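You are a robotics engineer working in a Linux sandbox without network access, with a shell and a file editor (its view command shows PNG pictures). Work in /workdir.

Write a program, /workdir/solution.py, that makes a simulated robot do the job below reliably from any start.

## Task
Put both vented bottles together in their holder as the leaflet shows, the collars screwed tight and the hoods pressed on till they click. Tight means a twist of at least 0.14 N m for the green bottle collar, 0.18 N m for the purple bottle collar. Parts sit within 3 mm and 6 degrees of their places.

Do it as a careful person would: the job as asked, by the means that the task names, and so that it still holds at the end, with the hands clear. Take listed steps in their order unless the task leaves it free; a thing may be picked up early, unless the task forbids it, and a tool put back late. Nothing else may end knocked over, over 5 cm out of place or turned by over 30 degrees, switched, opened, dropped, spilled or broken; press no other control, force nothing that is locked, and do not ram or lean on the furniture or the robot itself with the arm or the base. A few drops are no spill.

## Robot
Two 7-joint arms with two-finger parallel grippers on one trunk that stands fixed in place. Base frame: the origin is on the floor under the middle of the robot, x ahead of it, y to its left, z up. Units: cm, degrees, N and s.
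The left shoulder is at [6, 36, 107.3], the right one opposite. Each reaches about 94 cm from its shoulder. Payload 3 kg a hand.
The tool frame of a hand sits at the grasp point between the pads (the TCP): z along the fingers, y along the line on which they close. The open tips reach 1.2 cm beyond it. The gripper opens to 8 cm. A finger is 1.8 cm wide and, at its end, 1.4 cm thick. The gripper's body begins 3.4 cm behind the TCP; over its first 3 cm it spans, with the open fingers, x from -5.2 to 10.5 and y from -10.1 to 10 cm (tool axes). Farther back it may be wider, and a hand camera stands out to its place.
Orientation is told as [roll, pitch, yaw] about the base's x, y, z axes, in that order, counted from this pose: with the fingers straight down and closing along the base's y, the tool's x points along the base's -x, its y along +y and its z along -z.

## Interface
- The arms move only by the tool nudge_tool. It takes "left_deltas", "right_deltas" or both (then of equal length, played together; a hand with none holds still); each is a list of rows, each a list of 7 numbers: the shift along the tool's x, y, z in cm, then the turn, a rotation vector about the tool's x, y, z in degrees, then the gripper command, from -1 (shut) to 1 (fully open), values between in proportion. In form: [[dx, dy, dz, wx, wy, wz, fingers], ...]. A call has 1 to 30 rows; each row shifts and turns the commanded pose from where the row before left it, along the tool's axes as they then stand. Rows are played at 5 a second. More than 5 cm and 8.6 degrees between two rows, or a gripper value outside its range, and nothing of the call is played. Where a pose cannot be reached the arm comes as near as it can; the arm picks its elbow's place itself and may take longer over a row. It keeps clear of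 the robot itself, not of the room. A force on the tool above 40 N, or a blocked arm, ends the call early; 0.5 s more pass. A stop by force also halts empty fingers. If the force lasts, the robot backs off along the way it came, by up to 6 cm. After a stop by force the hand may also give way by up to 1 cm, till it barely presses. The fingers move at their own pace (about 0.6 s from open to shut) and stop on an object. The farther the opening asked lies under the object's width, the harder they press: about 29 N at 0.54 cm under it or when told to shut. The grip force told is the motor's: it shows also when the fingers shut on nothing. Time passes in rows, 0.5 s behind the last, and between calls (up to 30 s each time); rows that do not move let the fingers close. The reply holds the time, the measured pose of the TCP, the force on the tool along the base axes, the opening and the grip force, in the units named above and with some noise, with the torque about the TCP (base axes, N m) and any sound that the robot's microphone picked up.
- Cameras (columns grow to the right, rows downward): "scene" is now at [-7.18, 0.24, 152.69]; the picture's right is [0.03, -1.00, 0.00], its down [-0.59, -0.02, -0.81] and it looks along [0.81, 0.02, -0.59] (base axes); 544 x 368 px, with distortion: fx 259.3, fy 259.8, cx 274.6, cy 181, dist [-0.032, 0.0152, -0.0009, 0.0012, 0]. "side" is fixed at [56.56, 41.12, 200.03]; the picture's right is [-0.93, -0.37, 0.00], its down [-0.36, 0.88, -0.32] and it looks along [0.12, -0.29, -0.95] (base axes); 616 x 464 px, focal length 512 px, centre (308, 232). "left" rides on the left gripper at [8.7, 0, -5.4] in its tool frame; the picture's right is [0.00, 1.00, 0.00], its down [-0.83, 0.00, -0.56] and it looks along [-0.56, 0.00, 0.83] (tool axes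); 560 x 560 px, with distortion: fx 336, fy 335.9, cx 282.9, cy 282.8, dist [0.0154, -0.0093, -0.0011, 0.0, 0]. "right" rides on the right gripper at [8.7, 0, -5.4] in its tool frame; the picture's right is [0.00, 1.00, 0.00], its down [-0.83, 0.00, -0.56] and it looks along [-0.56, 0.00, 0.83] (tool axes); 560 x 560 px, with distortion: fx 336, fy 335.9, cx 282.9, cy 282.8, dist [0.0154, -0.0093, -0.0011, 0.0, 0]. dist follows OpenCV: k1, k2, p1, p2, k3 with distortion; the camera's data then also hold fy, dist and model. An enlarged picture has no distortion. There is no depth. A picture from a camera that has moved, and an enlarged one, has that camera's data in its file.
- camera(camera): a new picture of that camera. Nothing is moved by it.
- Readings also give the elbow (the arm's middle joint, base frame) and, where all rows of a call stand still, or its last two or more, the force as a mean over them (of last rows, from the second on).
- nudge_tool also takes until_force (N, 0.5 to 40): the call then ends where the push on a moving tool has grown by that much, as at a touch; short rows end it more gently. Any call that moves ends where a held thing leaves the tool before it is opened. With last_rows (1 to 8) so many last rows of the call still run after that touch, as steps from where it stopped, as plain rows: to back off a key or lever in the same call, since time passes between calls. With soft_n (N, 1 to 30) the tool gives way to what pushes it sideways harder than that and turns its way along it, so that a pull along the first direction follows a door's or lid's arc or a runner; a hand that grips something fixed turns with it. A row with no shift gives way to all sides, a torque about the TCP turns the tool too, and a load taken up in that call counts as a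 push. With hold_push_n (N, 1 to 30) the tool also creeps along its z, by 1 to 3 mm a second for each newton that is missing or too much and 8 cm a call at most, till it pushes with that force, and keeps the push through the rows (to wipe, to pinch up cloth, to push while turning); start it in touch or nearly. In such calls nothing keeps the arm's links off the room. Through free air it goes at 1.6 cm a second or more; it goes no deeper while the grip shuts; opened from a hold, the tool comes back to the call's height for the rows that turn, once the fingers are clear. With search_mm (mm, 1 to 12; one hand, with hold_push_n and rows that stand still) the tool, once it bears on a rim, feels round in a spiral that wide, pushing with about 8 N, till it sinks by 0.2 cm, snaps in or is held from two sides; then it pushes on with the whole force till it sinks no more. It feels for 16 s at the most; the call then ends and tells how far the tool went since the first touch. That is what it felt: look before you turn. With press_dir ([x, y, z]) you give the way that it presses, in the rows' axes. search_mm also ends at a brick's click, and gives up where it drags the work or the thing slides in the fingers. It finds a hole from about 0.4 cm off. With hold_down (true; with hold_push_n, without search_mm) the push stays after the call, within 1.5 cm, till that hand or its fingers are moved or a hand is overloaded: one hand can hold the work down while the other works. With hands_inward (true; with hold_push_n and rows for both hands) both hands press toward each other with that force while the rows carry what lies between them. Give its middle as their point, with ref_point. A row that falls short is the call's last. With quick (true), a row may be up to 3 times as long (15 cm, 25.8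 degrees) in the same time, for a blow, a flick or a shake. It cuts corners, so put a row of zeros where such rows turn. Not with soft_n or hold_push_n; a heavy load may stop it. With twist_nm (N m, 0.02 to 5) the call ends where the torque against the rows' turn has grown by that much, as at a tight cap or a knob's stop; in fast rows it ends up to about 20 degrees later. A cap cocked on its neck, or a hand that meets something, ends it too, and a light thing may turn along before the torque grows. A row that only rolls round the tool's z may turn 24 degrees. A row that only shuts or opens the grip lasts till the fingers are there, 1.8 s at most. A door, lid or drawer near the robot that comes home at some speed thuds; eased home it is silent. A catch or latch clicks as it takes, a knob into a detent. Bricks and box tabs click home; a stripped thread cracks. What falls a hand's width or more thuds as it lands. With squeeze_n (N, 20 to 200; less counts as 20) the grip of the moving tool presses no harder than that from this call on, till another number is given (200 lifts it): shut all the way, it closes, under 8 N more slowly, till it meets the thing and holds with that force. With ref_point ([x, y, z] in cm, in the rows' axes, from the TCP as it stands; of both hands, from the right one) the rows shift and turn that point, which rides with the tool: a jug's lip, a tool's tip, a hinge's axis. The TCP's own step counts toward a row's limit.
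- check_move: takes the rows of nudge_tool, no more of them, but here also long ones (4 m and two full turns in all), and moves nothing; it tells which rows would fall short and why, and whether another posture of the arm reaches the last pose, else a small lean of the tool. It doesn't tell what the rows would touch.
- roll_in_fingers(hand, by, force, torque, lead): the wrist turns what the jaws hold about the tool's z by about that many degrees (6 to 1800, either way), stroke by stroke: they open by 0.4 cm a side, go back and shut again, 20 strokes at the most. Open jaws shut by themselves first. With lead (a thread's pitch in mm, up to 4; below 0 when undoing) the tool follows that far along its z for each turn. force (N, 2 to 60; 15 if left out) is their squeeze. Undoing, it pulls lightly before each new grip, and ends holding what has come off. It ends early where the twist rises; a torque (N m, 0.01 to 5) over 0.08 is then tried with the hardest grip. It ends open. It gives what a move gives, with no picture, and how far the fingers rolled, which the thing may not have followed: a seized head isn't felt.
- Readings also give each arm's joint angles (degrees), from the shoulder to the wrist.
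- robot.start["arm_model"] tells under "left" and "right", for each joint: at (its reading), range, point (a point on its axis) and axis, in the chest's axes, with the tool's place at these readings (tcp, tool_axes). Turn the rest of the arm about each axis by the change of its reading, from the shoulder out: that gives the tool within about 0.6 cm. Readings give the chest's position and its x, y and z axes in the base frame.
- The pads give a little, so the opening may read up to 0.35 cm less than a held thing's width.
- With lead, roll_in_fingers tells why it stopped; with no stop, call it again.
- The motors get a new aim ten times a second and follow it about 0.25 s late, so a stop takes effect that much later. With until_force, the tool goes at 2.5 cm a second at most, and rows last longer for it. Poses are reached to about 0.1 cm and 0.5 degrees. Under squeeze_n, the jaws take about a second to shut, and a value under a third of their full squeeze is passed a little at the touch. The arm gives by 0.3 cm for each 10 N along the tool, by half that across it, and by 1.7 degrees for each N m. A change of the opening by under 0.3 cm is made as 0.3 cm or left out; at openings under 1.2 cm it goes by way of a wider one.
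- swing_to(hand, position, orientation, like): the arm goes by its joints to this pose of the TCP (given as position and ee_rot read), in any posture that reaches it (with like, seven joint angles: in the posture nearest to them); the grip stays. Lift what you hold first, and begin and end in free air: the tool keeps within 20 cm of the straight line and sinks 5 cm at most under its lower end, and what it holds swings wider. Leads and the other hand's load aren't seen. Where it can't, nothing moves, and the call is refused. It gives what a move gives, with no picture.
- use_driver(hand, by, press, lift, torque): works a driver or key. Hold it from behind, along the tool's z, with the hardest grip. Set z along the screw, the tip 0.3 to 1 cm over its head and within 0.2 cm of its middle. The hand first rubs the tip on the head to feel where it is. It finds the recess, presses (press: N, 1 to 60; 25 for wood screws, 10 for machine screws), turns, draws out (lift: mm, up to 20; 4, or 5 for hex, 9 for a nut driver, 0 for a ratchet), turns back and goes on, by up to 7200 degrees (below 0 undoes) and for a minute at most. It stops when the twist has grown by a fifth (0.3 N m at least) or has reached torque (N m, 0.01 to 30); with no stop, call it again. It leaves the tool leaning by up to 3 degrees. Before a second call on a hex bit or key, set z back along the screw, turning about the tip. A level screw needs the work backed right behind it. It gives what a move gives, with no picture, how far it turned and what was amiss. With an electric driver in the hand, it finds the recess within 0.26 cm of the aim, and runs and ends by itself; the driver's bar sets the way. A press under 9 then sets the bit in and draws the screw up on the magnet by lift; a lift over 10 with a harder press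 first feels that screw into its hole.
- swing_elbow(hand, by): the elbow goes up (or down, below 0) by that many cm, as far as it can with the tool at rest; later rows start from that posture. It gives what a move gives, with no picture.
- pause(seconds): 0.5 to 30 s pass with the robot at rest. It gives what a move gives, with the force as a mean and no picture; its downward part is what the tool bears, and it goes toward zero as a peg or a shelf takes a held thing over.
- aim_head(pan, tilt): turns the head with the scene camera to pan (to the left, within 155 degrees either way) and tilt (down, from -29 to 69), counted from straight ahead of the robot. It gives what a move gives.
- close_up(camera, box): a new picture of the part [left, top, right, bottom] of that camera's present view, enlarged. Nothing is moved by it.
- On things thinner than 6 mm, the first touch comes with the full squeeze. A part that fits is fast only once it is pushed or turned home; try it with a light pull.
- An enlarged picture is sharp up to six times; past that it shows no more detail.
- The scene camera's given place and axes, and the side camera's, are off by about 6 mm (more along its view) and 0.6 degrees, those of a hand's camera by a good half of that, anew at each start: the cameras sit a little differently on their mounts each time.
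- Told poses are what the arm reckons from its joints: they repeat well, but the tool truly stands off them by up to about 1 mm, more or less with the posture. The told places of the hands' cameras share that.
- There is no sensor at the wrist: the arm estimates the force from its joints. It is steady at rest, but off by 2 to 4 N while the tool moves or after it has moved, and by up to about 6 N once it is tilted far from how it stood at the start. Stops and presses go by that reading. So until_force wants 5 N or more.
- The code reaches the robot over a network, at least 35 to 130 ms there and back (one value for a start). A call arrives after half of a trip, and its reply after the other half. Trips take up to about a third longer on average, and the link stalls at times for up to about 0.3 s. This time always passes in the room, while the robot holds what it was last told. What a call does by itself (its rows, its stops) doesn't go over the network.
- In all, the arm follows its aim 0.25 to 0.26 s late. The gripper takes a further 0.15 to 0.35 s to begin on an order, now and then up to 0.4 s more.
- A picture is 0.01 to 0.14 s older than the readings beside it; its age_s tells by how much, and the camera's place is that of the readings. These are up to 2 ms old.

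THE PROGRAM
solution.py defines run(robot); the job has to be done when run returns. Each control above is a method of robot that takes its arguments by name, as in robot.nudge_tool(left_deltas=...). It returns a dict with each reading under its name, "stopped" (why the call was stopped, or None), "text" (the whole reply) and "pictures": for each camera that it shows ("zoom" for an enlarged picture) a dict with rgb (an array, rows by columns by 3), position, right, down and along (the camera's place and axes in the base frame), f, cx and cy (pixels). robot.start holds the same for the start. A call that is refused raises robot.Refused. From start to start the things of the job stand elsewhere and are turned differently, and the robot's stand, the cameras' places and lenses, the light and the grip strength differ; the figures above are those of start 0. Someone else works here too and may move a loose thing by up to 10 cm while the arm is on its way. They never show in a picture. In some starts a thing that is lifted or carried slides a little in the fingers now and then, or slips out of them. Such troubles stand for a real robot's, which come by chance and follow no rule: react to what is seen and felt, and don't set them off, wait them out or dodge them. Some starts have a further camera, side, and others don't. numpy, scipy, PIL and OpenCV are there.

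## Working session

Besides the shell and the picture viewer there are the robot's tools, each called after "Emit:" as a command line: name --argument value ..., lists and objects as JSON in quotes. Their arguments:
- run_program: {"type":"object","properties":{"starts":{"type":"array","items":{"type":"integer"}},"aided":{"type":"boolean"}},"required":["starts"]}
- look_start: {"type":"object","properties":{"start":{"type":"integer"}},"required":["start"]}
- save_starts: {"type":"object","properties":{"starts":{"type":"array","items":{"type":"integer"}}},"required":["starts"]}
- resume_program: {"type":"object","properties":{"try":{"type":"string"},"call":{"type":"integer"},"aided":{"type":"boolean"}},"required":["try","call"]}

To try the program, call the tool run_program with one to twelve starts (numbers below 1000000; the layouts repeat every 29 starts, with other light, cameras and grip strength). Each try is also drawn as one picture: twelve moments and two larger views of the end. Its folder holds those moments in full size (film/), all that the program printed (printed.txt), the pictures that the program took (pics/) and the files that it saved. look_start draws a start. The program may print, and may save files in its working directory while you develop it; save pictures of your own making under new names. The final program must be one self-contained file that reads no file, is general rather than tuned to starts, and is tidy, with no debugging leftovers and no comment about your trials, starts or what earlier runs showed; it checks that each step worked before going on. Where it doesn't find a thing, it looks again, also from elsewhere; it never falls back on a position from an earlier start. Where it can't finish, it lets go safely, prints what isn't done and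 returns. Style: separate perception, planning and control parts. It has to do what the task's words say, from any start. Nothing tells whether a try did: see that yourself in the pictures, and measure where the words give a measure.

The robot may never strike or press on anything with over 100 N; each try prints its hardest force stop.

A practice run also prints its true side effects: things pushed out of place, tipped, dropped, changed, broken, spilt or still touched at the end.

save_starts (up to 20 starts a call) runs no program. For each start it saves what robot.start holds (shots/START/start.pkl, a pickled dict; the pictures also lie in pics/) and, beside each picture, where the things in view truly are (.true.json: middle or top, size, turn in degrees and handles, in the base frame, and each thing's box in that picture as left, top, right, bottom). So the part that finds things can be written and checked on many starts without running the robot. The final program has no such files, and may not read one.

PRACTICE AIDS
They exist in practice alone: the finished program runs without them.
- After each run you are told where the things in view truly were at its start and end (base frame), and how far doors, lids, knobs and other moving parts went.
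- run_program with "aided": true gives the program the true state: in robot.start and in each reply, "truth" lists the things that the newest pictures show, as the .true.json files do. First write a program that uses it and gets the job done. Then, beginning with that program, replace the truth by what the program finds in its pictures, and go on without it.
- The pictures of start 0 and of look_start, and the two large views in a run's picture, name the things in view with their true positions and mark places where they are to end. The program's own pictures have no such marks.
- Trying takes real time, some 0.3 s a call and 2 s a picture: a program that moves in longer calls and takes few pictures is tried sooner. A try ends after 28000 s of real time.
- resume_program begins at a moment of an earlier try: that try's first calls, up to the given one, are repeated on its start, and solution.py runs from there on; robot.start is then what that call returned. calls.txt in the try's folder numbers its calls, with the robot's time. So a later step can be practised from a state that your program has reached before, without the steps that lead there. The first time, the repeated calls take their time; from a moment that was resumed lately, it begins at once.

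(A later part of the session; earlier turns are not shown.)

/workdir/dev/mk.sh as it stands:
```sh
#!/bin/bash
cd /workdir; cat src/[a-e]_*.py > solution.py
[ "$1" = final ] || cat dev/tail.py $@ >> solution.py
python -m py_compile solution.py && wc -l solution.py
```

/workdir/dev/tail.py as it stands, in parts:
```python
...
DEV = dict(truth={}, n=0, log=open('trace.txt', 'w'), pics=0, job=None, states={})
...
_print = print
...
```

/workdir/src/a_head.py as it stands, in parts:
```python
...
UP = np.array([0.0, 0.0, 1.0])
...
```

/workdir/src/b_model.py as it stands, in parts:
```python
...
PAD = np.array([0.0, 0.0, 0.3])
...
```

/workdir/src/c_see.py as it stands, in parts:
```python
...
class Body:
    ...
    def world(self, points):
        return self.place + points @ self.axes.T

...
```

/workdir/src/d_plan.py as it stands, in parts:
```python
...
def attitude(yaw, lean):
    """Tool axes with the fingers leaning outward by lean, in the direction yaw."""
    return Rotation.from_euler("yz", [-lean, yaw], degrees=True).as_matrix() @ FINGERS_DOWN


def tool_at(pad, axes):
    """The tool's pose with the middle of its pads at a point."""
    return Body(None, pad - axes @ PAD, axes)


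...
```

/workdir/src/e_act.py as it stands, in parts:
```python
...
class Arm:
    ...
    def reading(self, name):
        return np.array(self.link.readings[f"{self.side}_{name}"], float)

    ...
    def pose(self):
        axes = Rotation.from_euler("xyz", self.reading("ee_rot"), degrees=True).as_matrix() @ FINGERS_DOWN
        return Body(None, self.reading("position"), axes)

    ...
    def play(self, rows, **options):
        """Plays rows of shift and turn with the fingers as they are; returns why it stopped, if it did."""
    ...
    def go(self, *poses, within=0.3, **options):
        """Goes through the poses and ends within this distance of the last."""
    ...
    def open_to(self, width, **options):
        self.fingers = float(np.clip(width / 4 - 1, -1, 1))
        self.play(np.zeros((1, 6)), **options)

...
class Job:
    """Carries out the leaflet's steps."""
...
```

Emit:
run_program --starts '[0,1,2,3,4,6,7,8,9,10,11,13]' --aided true

```text
start 0: the program ran to its end; ended at 97 s after 81 calls; force stops 0; side effects: feed short is still touched; picture: runs/042_start0/film.png
truly, at the start (base frame, cm): twin bottle holder middle [75.0, 1.8, 92.8], turned -65.0 degrees; tall vented bottle middle [76.0, 28.5, 98.1], turned -91.0 degrees; wide vent tube middle [76.6, 36.5, 98.1], turned 179.0 degrees; wide latex teat middle [68.4, 20.6, 93.4], turned 179.0 degrees; short vented bottle middle [78.7, -25.6, 96.6], turned -85.0 degrees; narrow vent tube middle [79.9, -33.6, 96.6], turned -175.0 degrees; narrow latex teat middle [70.5, -18.4, 93.4], turned -175.0 degrees; green bottle collar middle [75.9, 20.0, 92.5], turned 179.0 degrees; green teat hood middle [68.0, 28.6, 93.6], turned 179.0 degrees; purple bottle collar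 middle [77.9, -17.2, 92.5], turned -175.0 degrees; purple teat hood middle [70.7, -26.4, 93.6], turned -175.0 degrees; short bottle rack middle [74.6, -25.5, 94.7], turned -85.0 degrees; tall bottle rack middle [72.0, 28.0, 96.2], turned -91.0 degrees
truly, at the end (base frame, cm): twin bottle holder middle [75.0, 1.8, 92.8], turned -65.0 degrees; tall vented bottle middle [76.0, 28.5, 98.1], turned -91.0 degrees; wide vent tube middle [76.6, 36.5, 98.1], turned 179.0 degrees; wide latex teat middle [68.4, 20.6, 93.4], turned 179.0 degrees; short vented bottle middle [76.8, -3.0, 100.9], turned -68.0 degrees; narrow vent tube middle [79.9, -33.6, 96.6], turned -175.0 degrees; narrow latex teat middle [70.5, -18.4, 93.4], turned -175.0 degrees; green bottle collar middle [75.9, 20.0, 92.5], turned 179.0 degrees; green teat hood middle [68.0, 28.6, 93.6], turned 179.0 degrees; purple bottle collar middle [77.9, -17.2, 92.5], turned -175.0 degrees; purple teat hood middle [70.7, -26.4, 93.6], turned -175.0 degrees; puree pot middle [93.0, 5.0, 93.5], turned -90.0 degrees; coffee bean dish middle [94.0, -18.0, 93.3], turned -90.0 degrees; short bottle rack middle [74.6, -25.5, 94.7], turned -85.0 degrees; water jug middle [105.0, -5.0, 97.0], turned 0.0 degrees; tall bottle rack middle [72.0, 28.0, 96.2], turned -91.0 degrees
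Trouble: the purple bottle does not go in
Not done: still holding
calls 81 pics 20 real 194 cpu 19

start 1: the program ran to its end; ended at 147 s after 99 calls; force stops 0; side effects: none; picture: runs/042_start1/film.png
truly, at the start (base frame, cm): twin bottle holder middle [76.9, 2.7, 92.8], turned -85.0 degrees; tall vented bottle middle [74.9, 33.2, 98.1], turned -90.0 degrees; wide vent tube middle [75.3, 41.2, 98.1], turned -180.0 degrees; wide latex teat middle [67.4, 25.2, 93.4], turned -180.0 degrees; short vented bottle middle [77.0, -22.8, 96.6], turned -79.0 degrees; narrow vent tube middle [79.1, -30.5, 96.6], turned -169.0 degrees; narrow latex teat middle [68.1, -16.4, 93.4], turned -169.0 degrees; green bottle collar middle [74.9, 24.7, 92.5], turned -180.0 degrees; green teat hood middle [66.9, 33.2, 93.6], turned -180.0 degrees; purple bottle collar middle [75.4, -14.4, 92.5], turned -169.0 degrees; purple teat hood middle [69.2, -24.4, 93.6], turned -169.0 degrees; short bottle rack middle [73.0, -23.1, 94.7], turned -79.0 degrees; tall bottle rack middle [70.9, 32.7, 96.2], turned -90.0 degrees
truly, at the end (base frame, cm): twin bottle holder middle [76.9, 2.7, 92.8], turned -85.0 degrees; tall vented bottle middle [76.5, 7.9, 98.5], turned -110.0 degrees; wide vent tube middle [75.3, 41.2, 98.1], turned -180.0 degrees; wide latex teat middle [67.4, 25.2, 93.4], turned -180.0 degrees; short vented bottle middle [77.4, -2.6, 97.0], turned -64.0 degrees; narrow vent tube middle [77.4, -2.6, 99.5], turned -140.0 degrees; narrow latex teat middle [68.1, -16.4, 93.4], turned -169.0 degrees; green bottle collar middle [74.9, 24.7, 92.5], turned -180.0 degrees; green teat hood middle [66.9, 33.2, 93.6], turned -180.0 degrees; purple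 bottle collar middle [75.4, -14.5, 92.5], turned -169.0 degrees; purple teat hood middle [69.2, -24.4, 93.6], turned -169.0 degrees; short bottle rack middle [73.0, -23.1, 94.7], turned -79.0 degrees; tall bottle rack middle [70.9, 32.7, 96.2], turned -90.0 degrees; dark coffee pod middle [91.0, -34.0, 92.3], turned -90.0 degrees; coffee bean dish middle [94.0, -18.0, 93.3], turned -90.0 degrees; mild coffee pod middle [91.0, -39.5, 92.3], turned -90.0 degrees
Trouble: no hand can take the green vent
Not done: the green vent is not to be found
calls 99 pics 34 real 245 cpu 23

start 2: the program ran to its end; ended at 803 s after 522 calls; force stops 0; side effects: none; picture: runs/042_start2/film.png
truly, at the start (base frame, cm): twin bottle holder middle [73.3, 3.1, 92.8], turned -98.0 degrees; tall vented bottle middle [75.3, 28.3, 98.1], turned -90.0 degrees; wide vent tube middle [75.7, 36.3, 98.1], turned -180.0 degrees; wide latex teat middle [67.8, 20.2, 93.4], turned -180.0 degrees; short vented bottle middle [80.2, -23.2, 96.6], turned -95.0 degrees; narrow vent tube middle [80.1, -31.2, 96.6], turned 175.0 degrees; narrow latex teat middle [73.4, -14.6, 93.4], turned 175.0 degrees; green bottle collar middle [75.3, 19.8, 92.5], turned -180.0 degrees; green teat hood middle [67.3, 28.2, 93.6], turned -180.0 degrees; purple bottle collar middle [80.9, -14.7, 92.5], turned 175.0 degrees; purple teat hood middle [72.2, -22.5, 93.6], turned 175.0 degrees; short bottle rack middle [76.3, -22.4, 94.7], turned -95.0 degrees; tall bottle rack middle [71.3, 27.8, 96.2], turned -90.0 degrees
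truly, at the end (base frame, cm): twin bottle holder middle [73.4, 3.0, 92.8], turned -98.0 degrees; tall vented bottle middle [74.2, 8.1, 98.5], turned -134.0 degrees; wide vent tube middle [74.1, 8.2, 101.0], turned 147.0 degrees; wide latex teat middle [74.2, 8.2, 107.5], turned 136.0 degrees; short vented bottle middle [72.6, -2.2, 97.0], turned -82.0 degrees; narrow vent tube middle [72.5, -2.2, 99.5], turned -170.0 degrees; narrow latex teat middle [72.6, -2.2, 104.5], turned 157.0 degrees; green bottle collar middle [74.2, 8.1, 105.2], turned -155.0 degrees; green teat hood middle [74.2, 8.1, 108.0], turned 165.0 degrees; purple bottle collar middle [72.5, -2.2, 102.2], turned 48.0 degrees; purple teat hood middle [72.5, -2.2, 105.0], turned -169.0 degrees; tall bottle rack middle [71.3, 27.8, 96.2], turned -90.0 degrees; short bottle rack middle [76.3, -22.3, 94.7], turned -95.0 degrees
plan left 25 turn 50 25 0.0
LOCK purple hand 582 true 550
  more: 550 0.35 | 551 0.38 | 551 0.52 | 552 0.55 | 553 0.56 | 554 0.58
  undo: 554 0.20 | 553 -0.18 | 553 -0.27 | 553 -0.36 | 552 -0.42 | 552 -0.38 | 551 -0.42 | 549 -0.34
  more: 549 0.16 | 550 0.43 | 550 0.51 | 551 0.50 | 551 0.56 | 552 0.52 | 553 0.53 | 553 0.63 | 554 0.69 | 554 0.60
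plan right -5 turn 30 70 0.0
LOCK green hand 620 true 618
  more: 618 0.10 | 617 0.21 | 617 0.38 | 617 0.45 | 617 0.29 | 617 0.40
  undo: 617 -0.03 | 618 -0.34 | 617 -0.68 | 617 -0.80 | 617 -0.88 | 617 -0.88 | 617 -0.88 | 616 -0.83
  more: 616 -0.51 | 616 -0.10 | 616 0.13 | 616 0.32 | 616 0.37 | 617 0.26 | 616 0.23 | 616 0.34 | 616 0.40 | 616 0.43
calls 522 pics 82 real 1898 cpu 36

start 3: the program ran to its end; ended at 93 s after 77 calls; force stops 0; side effects: feed short is still touched; picture: runs/042_start3/film.png
truly, at the start (base frame, cm): twin bottle holder middle [78.8, 1.5, 92.8], turned -74.0 degrees; tall vented bottle middle [74.9, 28.1, 98.1], turned -93.0 degrees; wide vent tube middle [75.8, 36.0, 98.1], turned 177.0 degrees; wide latex teat middle [67.1, 20.4, 93.4], turned 177.0 degrees; short vented bottle middle [80.2, -25.0, 96.6], turned -88.0 degrees; narrow vent tube middle [81.0, -33.0, 96.6], turned -178.0 degrees; narrow latex teat middle [72.4, -17.3, 93.4], turned -178.0 degrees; green bottle collar middle [74.5, 19.6, 92.5], turned 177.0 degrees; green teat hood middle [66.9, 28.4, 93.6], turned 177.0 degrees; purple bottle collar middle [79.8, -16.5, 92.5], turned -178.0 degrees; purple teat hood middle [72.2, -25.3, 93.6], turned -178.0 degrees; short bottle rack middle [76.2, -24.7, 94.7], turned -88.0 degrees; tall bottle rack middle [70.9, 27.7, 96.2], turned -93.0 degrees
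truly, at the end (base frame, cm): twin bottle holder middle [78.7, 1.5, 92.8], turned -74.0 degrees; tall vented bottle middle [74.9, 28.1, 98.1], turned -93.0 degrees; wide vent tube middle [75.8, 36.0, 98.1], turned 177.0 degrees; wide latex teat middle [67.1, 20.4, 93.4], turned 177.0 degrees; short vented bottle middle [79.6, -3.5, 100.9], turned -74.0 degrees; narrow vent tube middle [81.0, -33.0, 96.6], turned -178.0 degrees; narrow latex teat middle [72.4, -17.3, 93.4], turned -178.0 degrees; green bottle collar middle [74.5, 19.6, 92.5], turned 177.0 degrees; green teat hood middle [66.9, 28.4, 93.6], turned 177.0 degrees; purple bottle collar middle [79.8, -16.5, 92.5], turned -178.0 degrees; purple teat hood middle [72.2, -25.3, 93.6], turned -178.0 degrees; puree pot middle [93.0, 5.0, 93.5], turned -90.0 degrees; coffee bean dish middle [94.0, -18.0, 93.3], turned -90.0 degrees; short bottle rack middle [76.2, -24.7, 94.7], turned -88.0 degrees; water jug middle [105.0, -5.0, 97.0], turned 0.0 degrees; dark coffee pod middle [91.0, -34.0, 92.3], turned -90.0 degrees
Trouble: the purple bottle does not go in
Not done: still holding
calls 77 pics 20 real 185 cpu 19

start 4: the program ran to its end; ended at 271 s after 178 calls; force stops 0; side effects: none; picture: runs/042_start4/film.png
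truly, at the start (base frame, cm): twin bottle holder middle [78.1, 4.7, 92.8], turned -87.0 degrees; tall vented bottle middle [75.7, 29.3, 98.1], turned -89.0 degrees; wide vent tube middle [76.1, 37.3, 98.1], turned -179.0 degrees; wide latex teat middle [68.4, 21.2, 93.4], turned -179.0 degrees; short vented bottle middle [78.1, -21.5, 96.6], turned -87.0 degrees; narrow vent tube middle [79.0, -29.5, 96.6], turned -177.0 degrees; narrow latex teat middle [70.1, -14.0, 93.4], turned -177.0 degrees; green bottle collar middle [75.9, 20.8, 92.5], turned -179.0 degrees; green teat hood middle [67.7, 29.1, 93.6], turned -179.0 degrees; purple bottle collar middle [77.6, -13.1, 92.5], turned -177.0 degrees; purple teat hood middle [70.1, -22.0, 93.6], turned -177.0 degrees; tall bottle rack middle [71.8, 28.7, 96.2], turned -89.0 degrees; short bottle rack middle [74.0, -21.3, 94.7], turned -87.0 degrees; bottle leaflet middle [91.5, 38.5, 104.3], turned -90.0 degrees
truly, at the end (base frame, cm): twin bottle holder middle [78.1, 4.7, 92.8], turned -87.0 degrees; tall vented bottle middle [77.7, 9.9, 98.5], turned -120.0 degrees; wide vent tube middle [77.8, 10.0, 101.0], turned 161.0 degrees; wide latex teat middle [77.8, 10.0, 107.5], turned 150.0 degrees; short vented bottle middle [78.4, -0.4, 97.0], turned -71.0 degrees; narrow vent tube middle [78.4, -0.3, 99.5], turned -156.0 degrees; narrow latex teat middle [78.4, -0.3, 104.5], turned -150.0 degrees; green bottle collar middle [75.9, 20.8, 92.5], turned -179.0 degrees; green teat hood middle [67.7, 29.1, 93.6], turned -179.0 degrees; purple bottle collar middle [78.4, -0.4, 102.7], turned -177.0 degrees; purple teat hood middle [70.1, -22.0, 93.6], turned -177.0 degrees; tall bottle rack middle [71.8, 28.7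, 96.2], turned -89.0 degrees; short bottle rack middle [74.0, -21.3, 94.7], turned -87.0 degrees
plan left 25 turn 60 35 2.2
Trouble: a pose was out of reach
plan left 15 turn 50 25 2.2
Trouble: a pose was out of reach
plan left 5 turn 40 15 2.2
Trouble: a pose was out of reach
calls 178 pics 52 real 397 cpu 31

start 6: the program ran to its end; ended at 260 s after 174 calls; force stops 0; side effects: none; picture: runs/042_start6/film.png
truly, at the start (base frame, cm): twin bottle holder middle [78.6, 2.3, 92.8], turned -91.0 degrees; tall vented bottle middle [76.5, 29.0, 98.1], turned -90.0 degrees; wide vent tube middle [77.0, 37.0, 98.1], turned 180.0 degrees; wide latex teat middle [69.0, 21.0, 93.4], turned 180.0 degrees; short vented bottle middle [80.6, -25.6, 96.6], turned -89.0 degrees; narrow vent tube middle [81.2, -33.5, 96.6], turned -179.0 degrees; narrow latex teat middle [73.0, -17.6, 93.4], turned -179.0 degrees; green bottle collar middle [76.5, 20.5, 92.5], turned 180.0 degrees; green teat hood middle [68.5, 29.0, 93.6], turned 180.0 degrees; purple bottle collar middle [80.5, -17.1, 92.5], turned -179.0 degrees; purple teat hood middle [72.6, -25.6, 93.6], turned -179.0 degrees; tall bottle rack middle [72.5, 28.5, 96.2], turned -90.0 degrees; short bottle rack middle [76.6, -25.1, 94.7], turned -89.0 degrees; bottle leaflet middle [91.5, 38.5, 104.3], turned -90.0 degrees
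truly, at the end (base frame, cm): twin bottle holder middle [78.6, 2.3, 92.8], turned -91.0 degrees; tall vented bottle middle [78.7, 7.6, 98.5], turned -120.0 degrees; wide vent tube middle [78.7, 7.5, 101.0], turned 160.0 degrees; wide latex teat middle [78.7, 7.4, 107.5], turned 146.0 degrees; short vented bottle middle [78.4, -2.9, 97.0], turned -74.0 degrees; narrow vent tube middle [78.3, -3.0, 99.5], turned -151.0 degrees; narrow latex teat middle [78.3, -3.0, 104.5], turned -144.0 degrees; green bottle collar middle [76.5, 20.5, 92.5], turned 180.0 degrees; green teat hood middle [68.5, 29.0, 93.6], turned 180.0 degrees; purple bottle collar middle [78.4, -2.9, 102.7], turned -115.0 degrees; purple teat hood middle [72.6, -25.6, 93.6], turned -179.0 degrees; tall bottle rack middle [72.5, 28.5, 96.2], turned -90.0 degrees; short bottle rack middle [76.6, -25.1, 94.7], turned -89.0 degrees
Trouble: the hands have no room to tighten the purple collar
Trouble: the hands have no room to tighten the purple collar
Trouble: the hands have no room to tighten the purple collar
calls 174 pics 52 real 411 cpu 30

start 7: the program ran to its end; ended at 292 s after 188 calls; force stops 0; side effects: none; picture: runs/042_start7/film.png
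truly, at the start (base frame, cm): twin bottle holder middle [76.6, 4.2, 92.8], turned -103.0 degrees; tall vented bottle middle [74.7, 30.8, 98.1], turned -90.0 degrees; wide vent tube middle [75.2, 38.8, 98.1], turned -180.0 degrees; wide latex teat middle [67.3, 22.8, 93.4], turned -180.0 degrees; short vented bottle middle [79.6, -21.9, 96.6], turned -83.0 degrees; narrow vent tube middle [81.0, -29.7, 96.6], turned -173.0 degrees; narrow latex teat middle [71.3, -14.8, 93.4], turned -173.0 degrees; green bottle collar middle [74.8, 22.3, 92.5], turned -180.0 degrees; green teat hood middle [66.7, 30.8, 93.6], turned -180.0 degrees; purple bottle collar middle [78.7, -13.4, 92.5], turned -173.0 degrees; purple teat hood middle [71.7, -22.8, 93.6], turned -173.0 degrees; short bottle rack middle [75.6, -21.8, 94.7], turned -83.0 degrees; tall bottle rack middle [70.7, 30.3, 96.2], turned -90.0 degrees
truly, at the end (base frame, cm): twin bottle holder middle [76.6, 4.2, 92.8], turned -103.0 degrees; tall vented bottle middle [77.6, 9.3, 98.5], turned -121.0 degrees; wide vent tube middle [77.6, 9.2, 101.0], turned 160.0 degrees; wide latex teat middle [77.7, 9.1, 107.5], turned 148.0 degrees; short vented bottle middle [75.4, -0.8, 97.0], turned -73.0 degrees; narrow vent tube middle [75.4, -0.8, 99.5], turned -154.0 degrees; narrow latex teat middle [75.4, -0.9, 104.5], turned -147.0 degrees; green bottle collar middle [74.8, 22.3, 92.5], turned -180.0 degrees; green teat hood middle [66.7, 30.8, 93.6], turned -180.0 degrees; purple bottle collar middle [75.4, -0.8, 102.7], turned -121.0 degrees; purple teat hood middle [71.7, -22.8, 93.6], turned -173.0 degrees; tall bottle rack middle [70.7, 30.3, 96.2], turned -90.0 degrees; short bottle rack middle [75.6,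 -21.8, 94.7], turned -83.0 degrees
Trouble: the green teat slipped out of the fingers
plan left 25 turn 50 25 0.0
Trouble: a pose was out of reach
plan left 15 turn 40 15 0.0
Trouble: a pose was out of reach
calls 188 pics 56 real 434 cpu 30

start 8: the program ran to its end; ended at 92 s after 71 calls; force stops 0; side effects: feed short is still touched; picture: runs/042_start8/film.png
truly, at the start (base frame, cm): twin bottle holder middle [70.1, 4.4, 92.8], turned -84.0 degrees; tall vented bottle middle [76.5, 29.0, 98.1], turned -90.0 degrees; wide vent tube middle [77.0, 37.0, 98.1], turned 180.0 degrees; wide latex teat middle [69.0, 21.0, 93.4], turned 180.0 degrees; short vented bottle middle [77.5, -21.2, 96.6], turned -91.0 degrees; narrow vent tube middle [77.9, -29.2, 96.6], turned 179.0 degrees; narrow latex teat middle [70.1, -13.1, 93.4], turned 179.0 degrees; green bottle collar middle [76.5, 20.5, 92.5], turned 180.0 degrees; green teat hood middle [68.5, 29.0, 93.6], turned 180.0 degrees; purple bottle collar middle [77.6, -12.7, 92.5], turned 179.0 degrees; purple teat hood middle [69.5, -21.1, 93.6], turned 179.0 degrees; short bottle rack middle [73.5, -20.7, 94.7], turned -91.0 degrees; tall bottle rack middle [72.5, 28.5, 96.2], turned -90.0 degrees
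truly, at the end (base frame, cm): twin bottle holder middle [70.0, 4.3, 92.8], turned -86.0 degrees; tall vented bottle middle [76.5, 29.0, 98.1], turned -90.0 degrees; wide vent tube middle [77.0, 37.0, 98.1], turned 180.0 degrees; wide latex teat middle [69.0, 21.0, 93.4], turned 180.0 degrees; short vented bottle middle [69.9, -1.0, 101.0], turned -73.0 degrees; narrow vent tube middle [77.9, -29.2, 96.6], turned 179.0 degrees; narrow latex teat middle [70.1, -13.1, 93.4], turned 179.0 degrees; green bottle collar middle [76.5, 20.5, 92.5], turned 180.0 degrees; green teat hood middle [68.5, 29.0, 93.6], turned 180.0 degrees; purple bottle collar middle [77.6, -12.7, 92.5], turned 179.0 degrees; purple teat hood middle [69.5, -21.1, 93.6], turned 179.0 degrees; short bottle rack middle [73.5, -20.7, 94.7], turned -91.0 degrees; puree pot middle [93.0, 5.0, 93.5], turned -90.0 degrees; coffee bean dish middle [94.0, -18.0, 93.3], turned -90.0 degrees; tall bottle rack middle [72.5, 28.5, 96.2], turned -90.0 degrees; water jug middle [105.0, -5.0, 97.0], turned 0.0 degrees
Trouble: the purple bottle does not go in
Not done: still holding
calls 71 pics 20 real 183 cpu 19

start 9: the program ran to its end; ended at 260 s after 176 calls; force stops 0; side effects: none; picture: runs/042_start9/film.png
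truly, at the start (base frame, cm): twin bottle holder middle [78.6, 2.8, 92.8], turned -99.0 degrees; tall vented bottle middle [76.5, 29.0, 98.1], turned -90.0 degrees; wide vent tube middle [77.0, 37.0, 98.1], turned 180.0 degrees; wide latex teat middle [69.0, 21.0, 93.4], turned 180.0 degrees; short vented bottle middle [79.8, -23.3, 96.6], turned -73.0 degrees; narrow vent tube middle [82.6, -30.8, 96.6], turned -163.0 degrees; narrow latex teat middle [70.4, -17.8, 93.4], turned -163.0 degrees; green bottle collar middle [76.5, 20.5, 92.5], turned 180.0 degrees; green teat hood middle [68.5, 29.0, 93.6], turned 180.0 degrees; purple bottle collar middle [77.4, -15.2, 92.5], turned -163.0 degrees; purple teat hood middle [72.2, -25.6, 93.6], turned -163.0 degrees; short bottle rack middle [75.9, -24.0, 94.7], turned -73.0 degrees; tall bottle rack middle [72.5, 28.5, 96.2], turned -90.0 degrees
truly, at the end (base frame, cm): twin bottle holder middle [78.6, 2.8, 92.8], turned -99.0 degrees; tall vented bottle middle [79.5, 7.9, 98.5], turned -120.0 degrees; wide vent tube middle [79.5, 8.0, 101.0], turned 159.0 degrees; wide latex teat middle [79.5, 8.0, 107.5], turned 149.0 degrees; short vented bottle middle [77.6, -2.2, 97.0], turned -58.0 degrees; narrow vent tube middle [77.6, -2.2, 99.5], turned -150.0 degrees; narrow latex teat middle [77.6, -2.2, 104.5], turned -152.0 degrees; green bottle collar middle [76.5, 20.5, 92.5], turned -180.0 degrees; green teat hood middle [68.5, 29.0, 93.6], turned -180.0 degrees; purple bottle collar middle [77.6, -2.2, 102.7], turned 176.0 degrees; purple teat hood middle [72.2, -25.6, 93.6], turned -163.0 degrees; tall bottle rack middle [72.5, 28.5, 96.2], turned -90.0 degrees; short bottle rack middle [75.9, -24.0,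 94.7], turned -73.0 degrees
plan left 25 turn 50 35 2.2
Trouble: a pose was out of reach
plan left 15 turn 40 25 2.2
Trouble: a pose was out of reach
plan left 5 turn 30 15 2.2
Trouble: a pose was out of reach
calls 176 pics 52 real 401 cpu 32

start 10: the program ran to its end; ended at 219 s after 148 calls; force stops 0; side effects: none; picture: runs/042_start10/film.png
truly, at the start (base frame, cm): twin bottle holder middle [71.3, -1.0, 92.8], turned -92.0 degrees; tall vented bottle middle [75.6, 27.7, 98.1], turned -89.0 degrees; wide vent tube middle [75.9, 35.7, 98.1], turned -179.0 degrees; wide latex teat middle [68.3, 19.5, 93.4], turned -179.0 degrees; short vented bottle middle [79.5, -27.6, 96.6], turned -97.0 degrees; narrow vent tube middle [79.0, -35.6, 96.6], turned 173.0 degrees; narrow latex teat middle [73.1, -18.7, 93.4], turned 173.0 degrees; green bottle collar middle [75.9, 19.2, 92.5], turned -179.0 degrees; green teat hood middle [67.6, 27.5, 93.6], turned -179.0 degrees; purple bottle collar middle [80.6, -19.1, 92.5], turned 173.0 degrees; purple teat hood middle [71.6, -26.5, 93.6], turned 173.0 degrees; tall bottle rack middle [71.7, 27.1, 96.2], turned -89.0 degrees; bottle leaflet middle [91.5, 38.5, 104.3], turned -90.0 degrees; short bottle rack middle [75.6, -26.5, 94.7], turned -97.0 degrees
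truly, at the end (base frame, cm): twin bottle holder middle [71.3, -1.0, 92.8], turned -93.0 degrees; tall vented bottle middle [71.4, 4.1, 98.5], turned -124.0 degrees; wide vent tube middle [71.5, 4.1, 101.0], turned 156.0 degrees; wide latex teat middle [68.3, 19.5, 93.4], turned -179.0 degrees; short vented bottle middle [70.9, -6.2, 97.0], turned -77.0 degrees; narrow vent tube middle [71.0, -6.2, 99.5], turned -163.0 degrees; narrow latex teat middle [73.2, -18.8, 93.4], turned 169.0 degrees; green bottle collar middle [75.9, 19.2, 92.5], turned -179.0 degrees; green teat hood middle [67.6, 27.5, 93.6], turned -179.0 degrees; purple bottle collar middle [80.6, -19.1, 92.5], turned 173.0 degrees; purple teat hood middle [71.6, -26.5, 93.6], turned 173.0 degrees; tall bottle rack middle [71.7, 27.1, 96.2], turned -89.0 degrees; short bottle rack middle [75.6, -26.6, 94.7], turned -97.0 degrees
Trouble: the purple teat slipped out of the fingers
Trouble: the purple teat slipped out of the fingers
Trouble: the purple teat slipped out of the fingers
calls 148 pics 46 real 330 cpu 25

start 11: the program ran to its end; ended at 96 s after 79 calls; force stops 0; side effects: feed short is still touched; picture: runs/042_start11/film.png
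truly, at the start (base frame, cm): twin bottle holder middle [72.0, 3.4, 92.8], turned -95.0 degrees; tall vented bottle middle [75.1, 29.0, 98.1], turned -90.0 degrees; wide vent tube middle [75.6, 37.0, 98.1], turned -180.0 degrees; wide latex teat middle [67.7, 20.9, 93.4], turned -180.0 degrees; short vented bottle middle [79.0, -22.2, 96.6], turned -86.0 degrees; narrow vent tube middle [80.0, -30.1, 96.6], turned -176.0 degrees; narrow latex teat middle [70.9, -14.7, 93.4], turned -176.0 degrees; green bottle collar middle [75.2, 20.5, 92.5], turned -180.0 degrees; green teat hood middle [67.1, 28.9, 93.6], turned -180.0 degrees; purple bottle collar middle [78.4, -13.7, 92.5], turned -176.0 degrees; purple teat hood middle [71.0, -22.8, 93.6], turned -176.0 degrees; tall bottle rack middle [71.1, 28.5, 96.2], turned -90.0 degrees; short bottle rack middle [74.9, -22.0, 94.7], turned -86.0 degrees
truly, at the end (base frame, cm): twin bottle holder middle [72.1, 3.4, 92.8], turned -95.0 degrees; tall vented bottle middle [75.1, 29.0, 98.1], turned -90.0 degrees; wide vent tube middle [75.6, 37.0, 98.1], turned -180.0 degrees; wide latex teat middle [67.7, 20.9, 93.4], turned -180.0 degrees; short vented bottle middle [70.7, -1.8, 101.0], turned -64.0 degrees; narrow vent tube middle [80.0, -30.1, 96.6], turned -176.0 degrees; narrow latex teat middle [70.9, -14.7, 93.4], turned -176.0 degrees; green bottle collar middle [75.2, 20.5, 92.5], turned -180.0 degrees; green teat hood middle [67.1, 28.9, 93.6], turned -180.0 degrees; purple bottle collar middle [78.4, -13.7, 92.5], turned -176.0 degrees; purple teat hood middle [71.0, -22.8, 93.6], turned -176.0 degrees; short bottle rack middle [74.9, -22.0, 94.7], turned -86.0 degrees; puree pot middle [93.0, 5.0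, 93.5], turned -90.0 degrees; coffee bean dish middle [94.0, -18.0, 93.3], turned -90.0 degrees; tall bottle rack middle [71.1, 28.5, 96.2], turned -90.0 degrees; water jug middle [105.0, -5.0, 97.0], turned 0.0 degrees
Trouble: the purple bottle does not go in
Not done: still holding
calls 79 pics 20 real 197 cpu 19

start 13: the program ran to its end; ended at 848 s after 560 calls; force stops 0; side effects: none; picture: runs/042_start13/film.png
truly, at the start (base frame, cm): twin bottle holder middle [70.3, 5.2, 92.8], turned -86.0 degrees; tall vented bottle middle [75.5, 32.1, 98.1], turned -89.0 degrees; wide vent tube middle [75.9, 40.1, 98.1], turned -179.0 degrees; wide latex teat middle [68.1, 24.0, 93.4], turned -179.0 degrees; short vented bottle middle [79.9, -25.0, 96.6], turned -82.0 degrees; narrow vent tube middle [81.5, -32.8, 96.6], turned -172.0 degrees; narrow latex teat middle [71.4, -18.1, 93.4], turned -172.0 degrees; green bottle collar middle [75.6, 23.6, 92.5], turned -179.0 degrees; green teat hood middle [67.5, 32.0, 93.6], turned -179.0 degrees; purple bottle collar middle [78.8, -16.5, 92.5], turned -172.0 degrees; purple teat hood middle [72.0, -26.1, 93.6], turned -172.0 degrees; short bottle rack middle [75.9, -25.0, 94.7], turned -82.0 degrees; tall bottle rack middle [71.5, 31.5, 96.2], turned -89.0 degrees; bottle leaflet middle [91.5, 38.5, 104.3], turned -90.0 degrees; dark coffee pod middle [91.0, -34.0, 92.3], turned -90.0 degrees
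truly, at the end (base frame, cm): twin bottle holder middle [70.3, 5.2, 92.8], turned -86.0 degrees; tall vented bottle middle [69.8, 10.5, 98.5], turned -121.0 degrees; wide vent tube middle [69.8, 10.4, 101.0], turned 150.0 degrees; wide latex teat middle [69.8, 10.4, 107.5], turned 151.0 degrees; short vented bottle middle [70.6, 0.0, 97.0], turned -73.0 degrees; narrow vent tube middle [70.6, 0.1, 99.5], turned -145.0 degrees; narrow latex teat middle [70.6, 0.1, 104.5], turned -146.0 degrees; green bottle collar middle [69.8, 10.5, 105.2], turned -125.0 degrees; green teat hood middle [67.5, 32.0, 93.6], turned -179.0 degrees; purple bottle collar middle [70.6, 0.0, 102.2], turned 44.0 degrees; purple teat hood middle [70.6, 0.0, 105.1], turned -152.0 degrees; short bottle rack middle [75.9, -25.0, 94.7], turned -82.0 degrees; tall bottle rack middle [71.5, 31.5, 96.2], turned -89.0 degrees; dark coffee pod middle [91.0, -34.0, 92.3], turned -90.0 degrees; coffee bean dish middle [94.0, -18.0, 93.3], turned -90.0 degrees; mild coffee pod middle [91.0, -39.5, 92.3], turned -90.0 degrees
plan right 55 turn 80 45 0.0
LOCK purple hand 610 true 560
  more: 560 0.16 | 560 0.03 | 560 0.23 | 560 0.12 | 560 0.31 | 560 0.29
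  undo: 560 -0.03 | 560 -0.50 | 560 -0.66 | 559 -0.67 | 559 -0.76 | 558 -0.82 | 559 -0.82 | 558 -0.82
  more: 558 -0.10 | 557 0.20 | 557 0.18 | 557 0.12 | 558 0.26 | 558 0.25 | 558 0.37 | 559 0.39 | 558 0.38 | 558 0.28
plan right 5 turn 40 75 0.0
LOCK green hand 605 true 598
  more: 599 0.46 | 599 0.61 | 599 0.53 | 599 0.45 | 599 0.33 | 599 0.27
  undo: 599 -0.07 | 599 -0.52 | 598 -0.77 | 599 -0.82 | 598 -0.79 | 597 -0.53 | 594 -0.33 | 592 0.03
  more: 593 0.06 | 592 0.21 | 592 0.29 | 593 0.38 | 595 -0.07 | 597 0.03 | 598 -0.08 | 598 0.21 | 599 0.48 | 599 0.47
Trouble: the purple hood does not sit in its place
Trouble: the purple hood has been moved
Not done: the purple hood is not to be found
calls 560 pics 86 real 1985 cpu 35
```

```bash
cd /workdir && cat > dev/x13.py <<'EOF'

def _run(robot):
    r = robot.pause(seconds=0.5)
    grey = dict(rgb=np.full((40, 40, 3), 100) + np.arange(40)[:, None, None])
    robot.start = dict(r, pictures=dict(left=grey, right=grey), arm_model=dict(left=dict(point=[[6, 36, 0]]), right=dict(point=[[6, -36, 0]])))
    job = Job(robot); L, R = job.arms; R.fingers = L.fingers = -1
    robot.camera(camera='right')
    pad = R.pose.world(PAD); out = open('exp.txt', 'w')
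    def rel():
        T = DEV['truth']; return (T['purple bottle collar']['yaw'] - T['short vented bottle']['yaw']) % 360
    def tw(): return (R.reading('ft_torque')[2] - L.reading('ft_torque')[2]) / 2
    def turn(a, n=1, **k):
        down = -UP @ R.pose.axes
        s = R.play([[0, 0, 0, *(down*a/n)]]*n + [np.zeros(6)]*2, ref_point=PAD.tolist(), **k); return '%d %.2f' % (rel(), tw()) + (' STOP' if s else '')
    def regrip(yaw, load=(0, 0, 0), sq=22):
        R.open_to(5.5); R.go(tool_at(pad, attitude(yaw, 5)), within=0.15); R.open_to(0, squeeze_n=sq)
        if any(load): R.play([[*(np.array(load) @ R.pose.axes), 0, 0, 0]] + [np.zeros(6)]*2)
        return 'F%s' % np.round(L.reading('wrist_force'))
    def undo(to):
        o = []
        for _ in range(4):
            if rel() >= to - 3: break
            regrip(10, sq=60); a = min(40, to - rel()); o.append(turn(-4, 2)); o.append(turn(-(a-4), 7))
        _print('undo:', ' | '.join(o), file=out, flush=True)
    def on(name, step, n, load=(0, 0, 0)):
        o = []
        for _ in range(4):
            o.append(regrip(50, load))
            for i in range(40 // step):
                o.append(turn(step, n))
                if tw() > 0.2: break
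            if tw() > 0.2: break
        _print(name, ' | '.join(o), file=out, flush=True); _print(name, o[-2:])
    _print(rel()); regrip(50); turn(rel() - 145, 8)
    for name, load in (('neutral', (0, 0, 0)), ('side x', (0.25, 0, 0)), ('side y', (0, 0.25, 0)), ('push', (0, 0, -0.25)), ('pull', (0, 0, 0.25)), ('neutral', (0, 0, 0))):
        on(name, 4, 1, load); undo(140)
EOF
dev/mk.sh dev/x13.py; grep -n "^8[3-7] \|^90 " runs/039_start5/trace.txt | cut -c1-120
```

```text
1747 solution.py
107:83 r 9 {'twist_nm': 0.28} [74.25, -2.49, 105.5] [ 0. -5. 20.] F [-2.3, 1.1, -0.8] Tz -0.06 w 4.33 21.4 
109:84 r 1  [74.25, -2.5, 105.49] [ 0. -5. 20.] F [-1.7, -1.7, -0.8] Tz -0.1 w 5.53 0.0 
110:85 r 4  [74.32, -2.49, 105.51] [ 0. -5. 50.] F [-0.1, -1.1, -1.3] Tz -0.07 w 5.53 0.0 
111:86 r 1 {'squeeze_n': 22} [74.31, -2.48, 105.5] [ 0. -5. 50.] F [-0.1, -0.8, -1.5] Tz -0.07 w 4.32 20.7 
112:87 r 9 {'twist_nm': 0.28} [74.29, -2.41, 105.47] [ 0. -5. 20.] F [-1.3, 0.4, -0.6] Tz 0.02 w 4.32 21.4 
116:90 r 1 {'squeeze_n': 22} [74.29, -2.48, 105.52] [ 0. -5. 50.] F [0.0, -1.7, -1.5] Tz 0.06 w 4.28 17.9 
```

Emit:
resume_program --try "039_start5" --call 255 --aided true

```text
start 5: the program ran to its end; ended at 672 s after 197 calls; force stops 0; side effects: feed short is still touched; feed short collar is still touched; picture: runs/043_start5/film.png
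truly, at the start (base frame, cm): twin bottle holder middle [74.4, 2.9, 92.8], turned -92.0 degrees; tall vented bottle middle [75.6, 28.3, 98.1], turned -93.0 degrees; wide vent tube middle [76.5, 36.3, 98.1], turned 177.0 degrees; wide latex teat middle [67.7, 20.7, 93.4], turned 177.0 degrees; short vented bottle middle [79.2, -21.9, 96.6], turned -79.0 degrees; narrow vent tube middle [81.2, -29.6, 96.6], turned -169.0 degrees; narrow latex teat middle [70.4, -15.4, 93.4], turned -169.0 degrees; green bottle collar middle [75.2, 19.8, 92.5], turned 177.0 degrees; green teat hood middle [67.6, 28.7, 93.6], turned 177.0 degrees; purple bottle collar middle [77.6, -13.5, 92.5], turned -169.0 degrees; purple teat hood middle [71.4, -23.4, 93.6], turned -169.0 degrees; tall bottle rack middle [71.6, 28.0, 96.2], turned -93.0 degrees; short bottle rack middle [75.2, -22.1, 94.7], turned -79.0 degrees; bottle leaflet middle [91.5, 38.5, 104.3], turned -90.0 degrees
truly, at the end (base frame, cm): twin bottle holder middle [74.5, 2.8, 92.8], turned -92.0 degrees; tall vented bottle middle [74.6, 7.9, 98.5], turned -72.0 degrees; wide vent tube middle [74.6, 7.9, 101.0], turned 158.0 degrees; wide latex teat middle [74.7, 7.9, 107.5], turned 144.0 degrees; short vented bottle middle [74.4, -2.3, 99.2], turned -52.0 degrees; narrow vent tube middle [74.5, -2.2, 101.7], turned -129.0 degrees; narrow latex teat middle [74.5, -2.3, 106.7], turned -122.0 degrees; green bottle collar middle [75.2, 19.8, 92.5], turned 177.0 degrees; green teat hood middle [67.6, 28.7, 93.6], turned 177.0 degrees; purple bottle collar middle [74.4, -2.3, 104.4], turned 49.0 degrees; purple teat hood middle [71.4, -23.4, 93.6], turned -169.0 degrees; short bottle rack middle [75.2, -22.1, 94.7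], turned -79.0 degrees; puree pot middle [93.0, 5.0, 93.5], turned -90.0 degrees; coffee bean dish middle [94.0, -18.0, 93.3], turned -90.0 degrees; tall bottle rack middle [71.6, 28.0, 96.2], turned -93.0 degrees; water jug middle [105.0, -5.0, 97.0], turned 0.0 degrees
165.0
neutral ['65 0.17', '65 0.34']
side x ['F[-0. -1.  2.]', '102 0.32']
side y ['105 0.20', '105 0.30']
push ['96 0.03', '95 0.22']
pull ['F[-0.  0.  4.]', '97 0.32']
neutral ['F[-0.  0.  2.]', '100 0.31']
calls 197 pics 0 real 808 cpu 2
```

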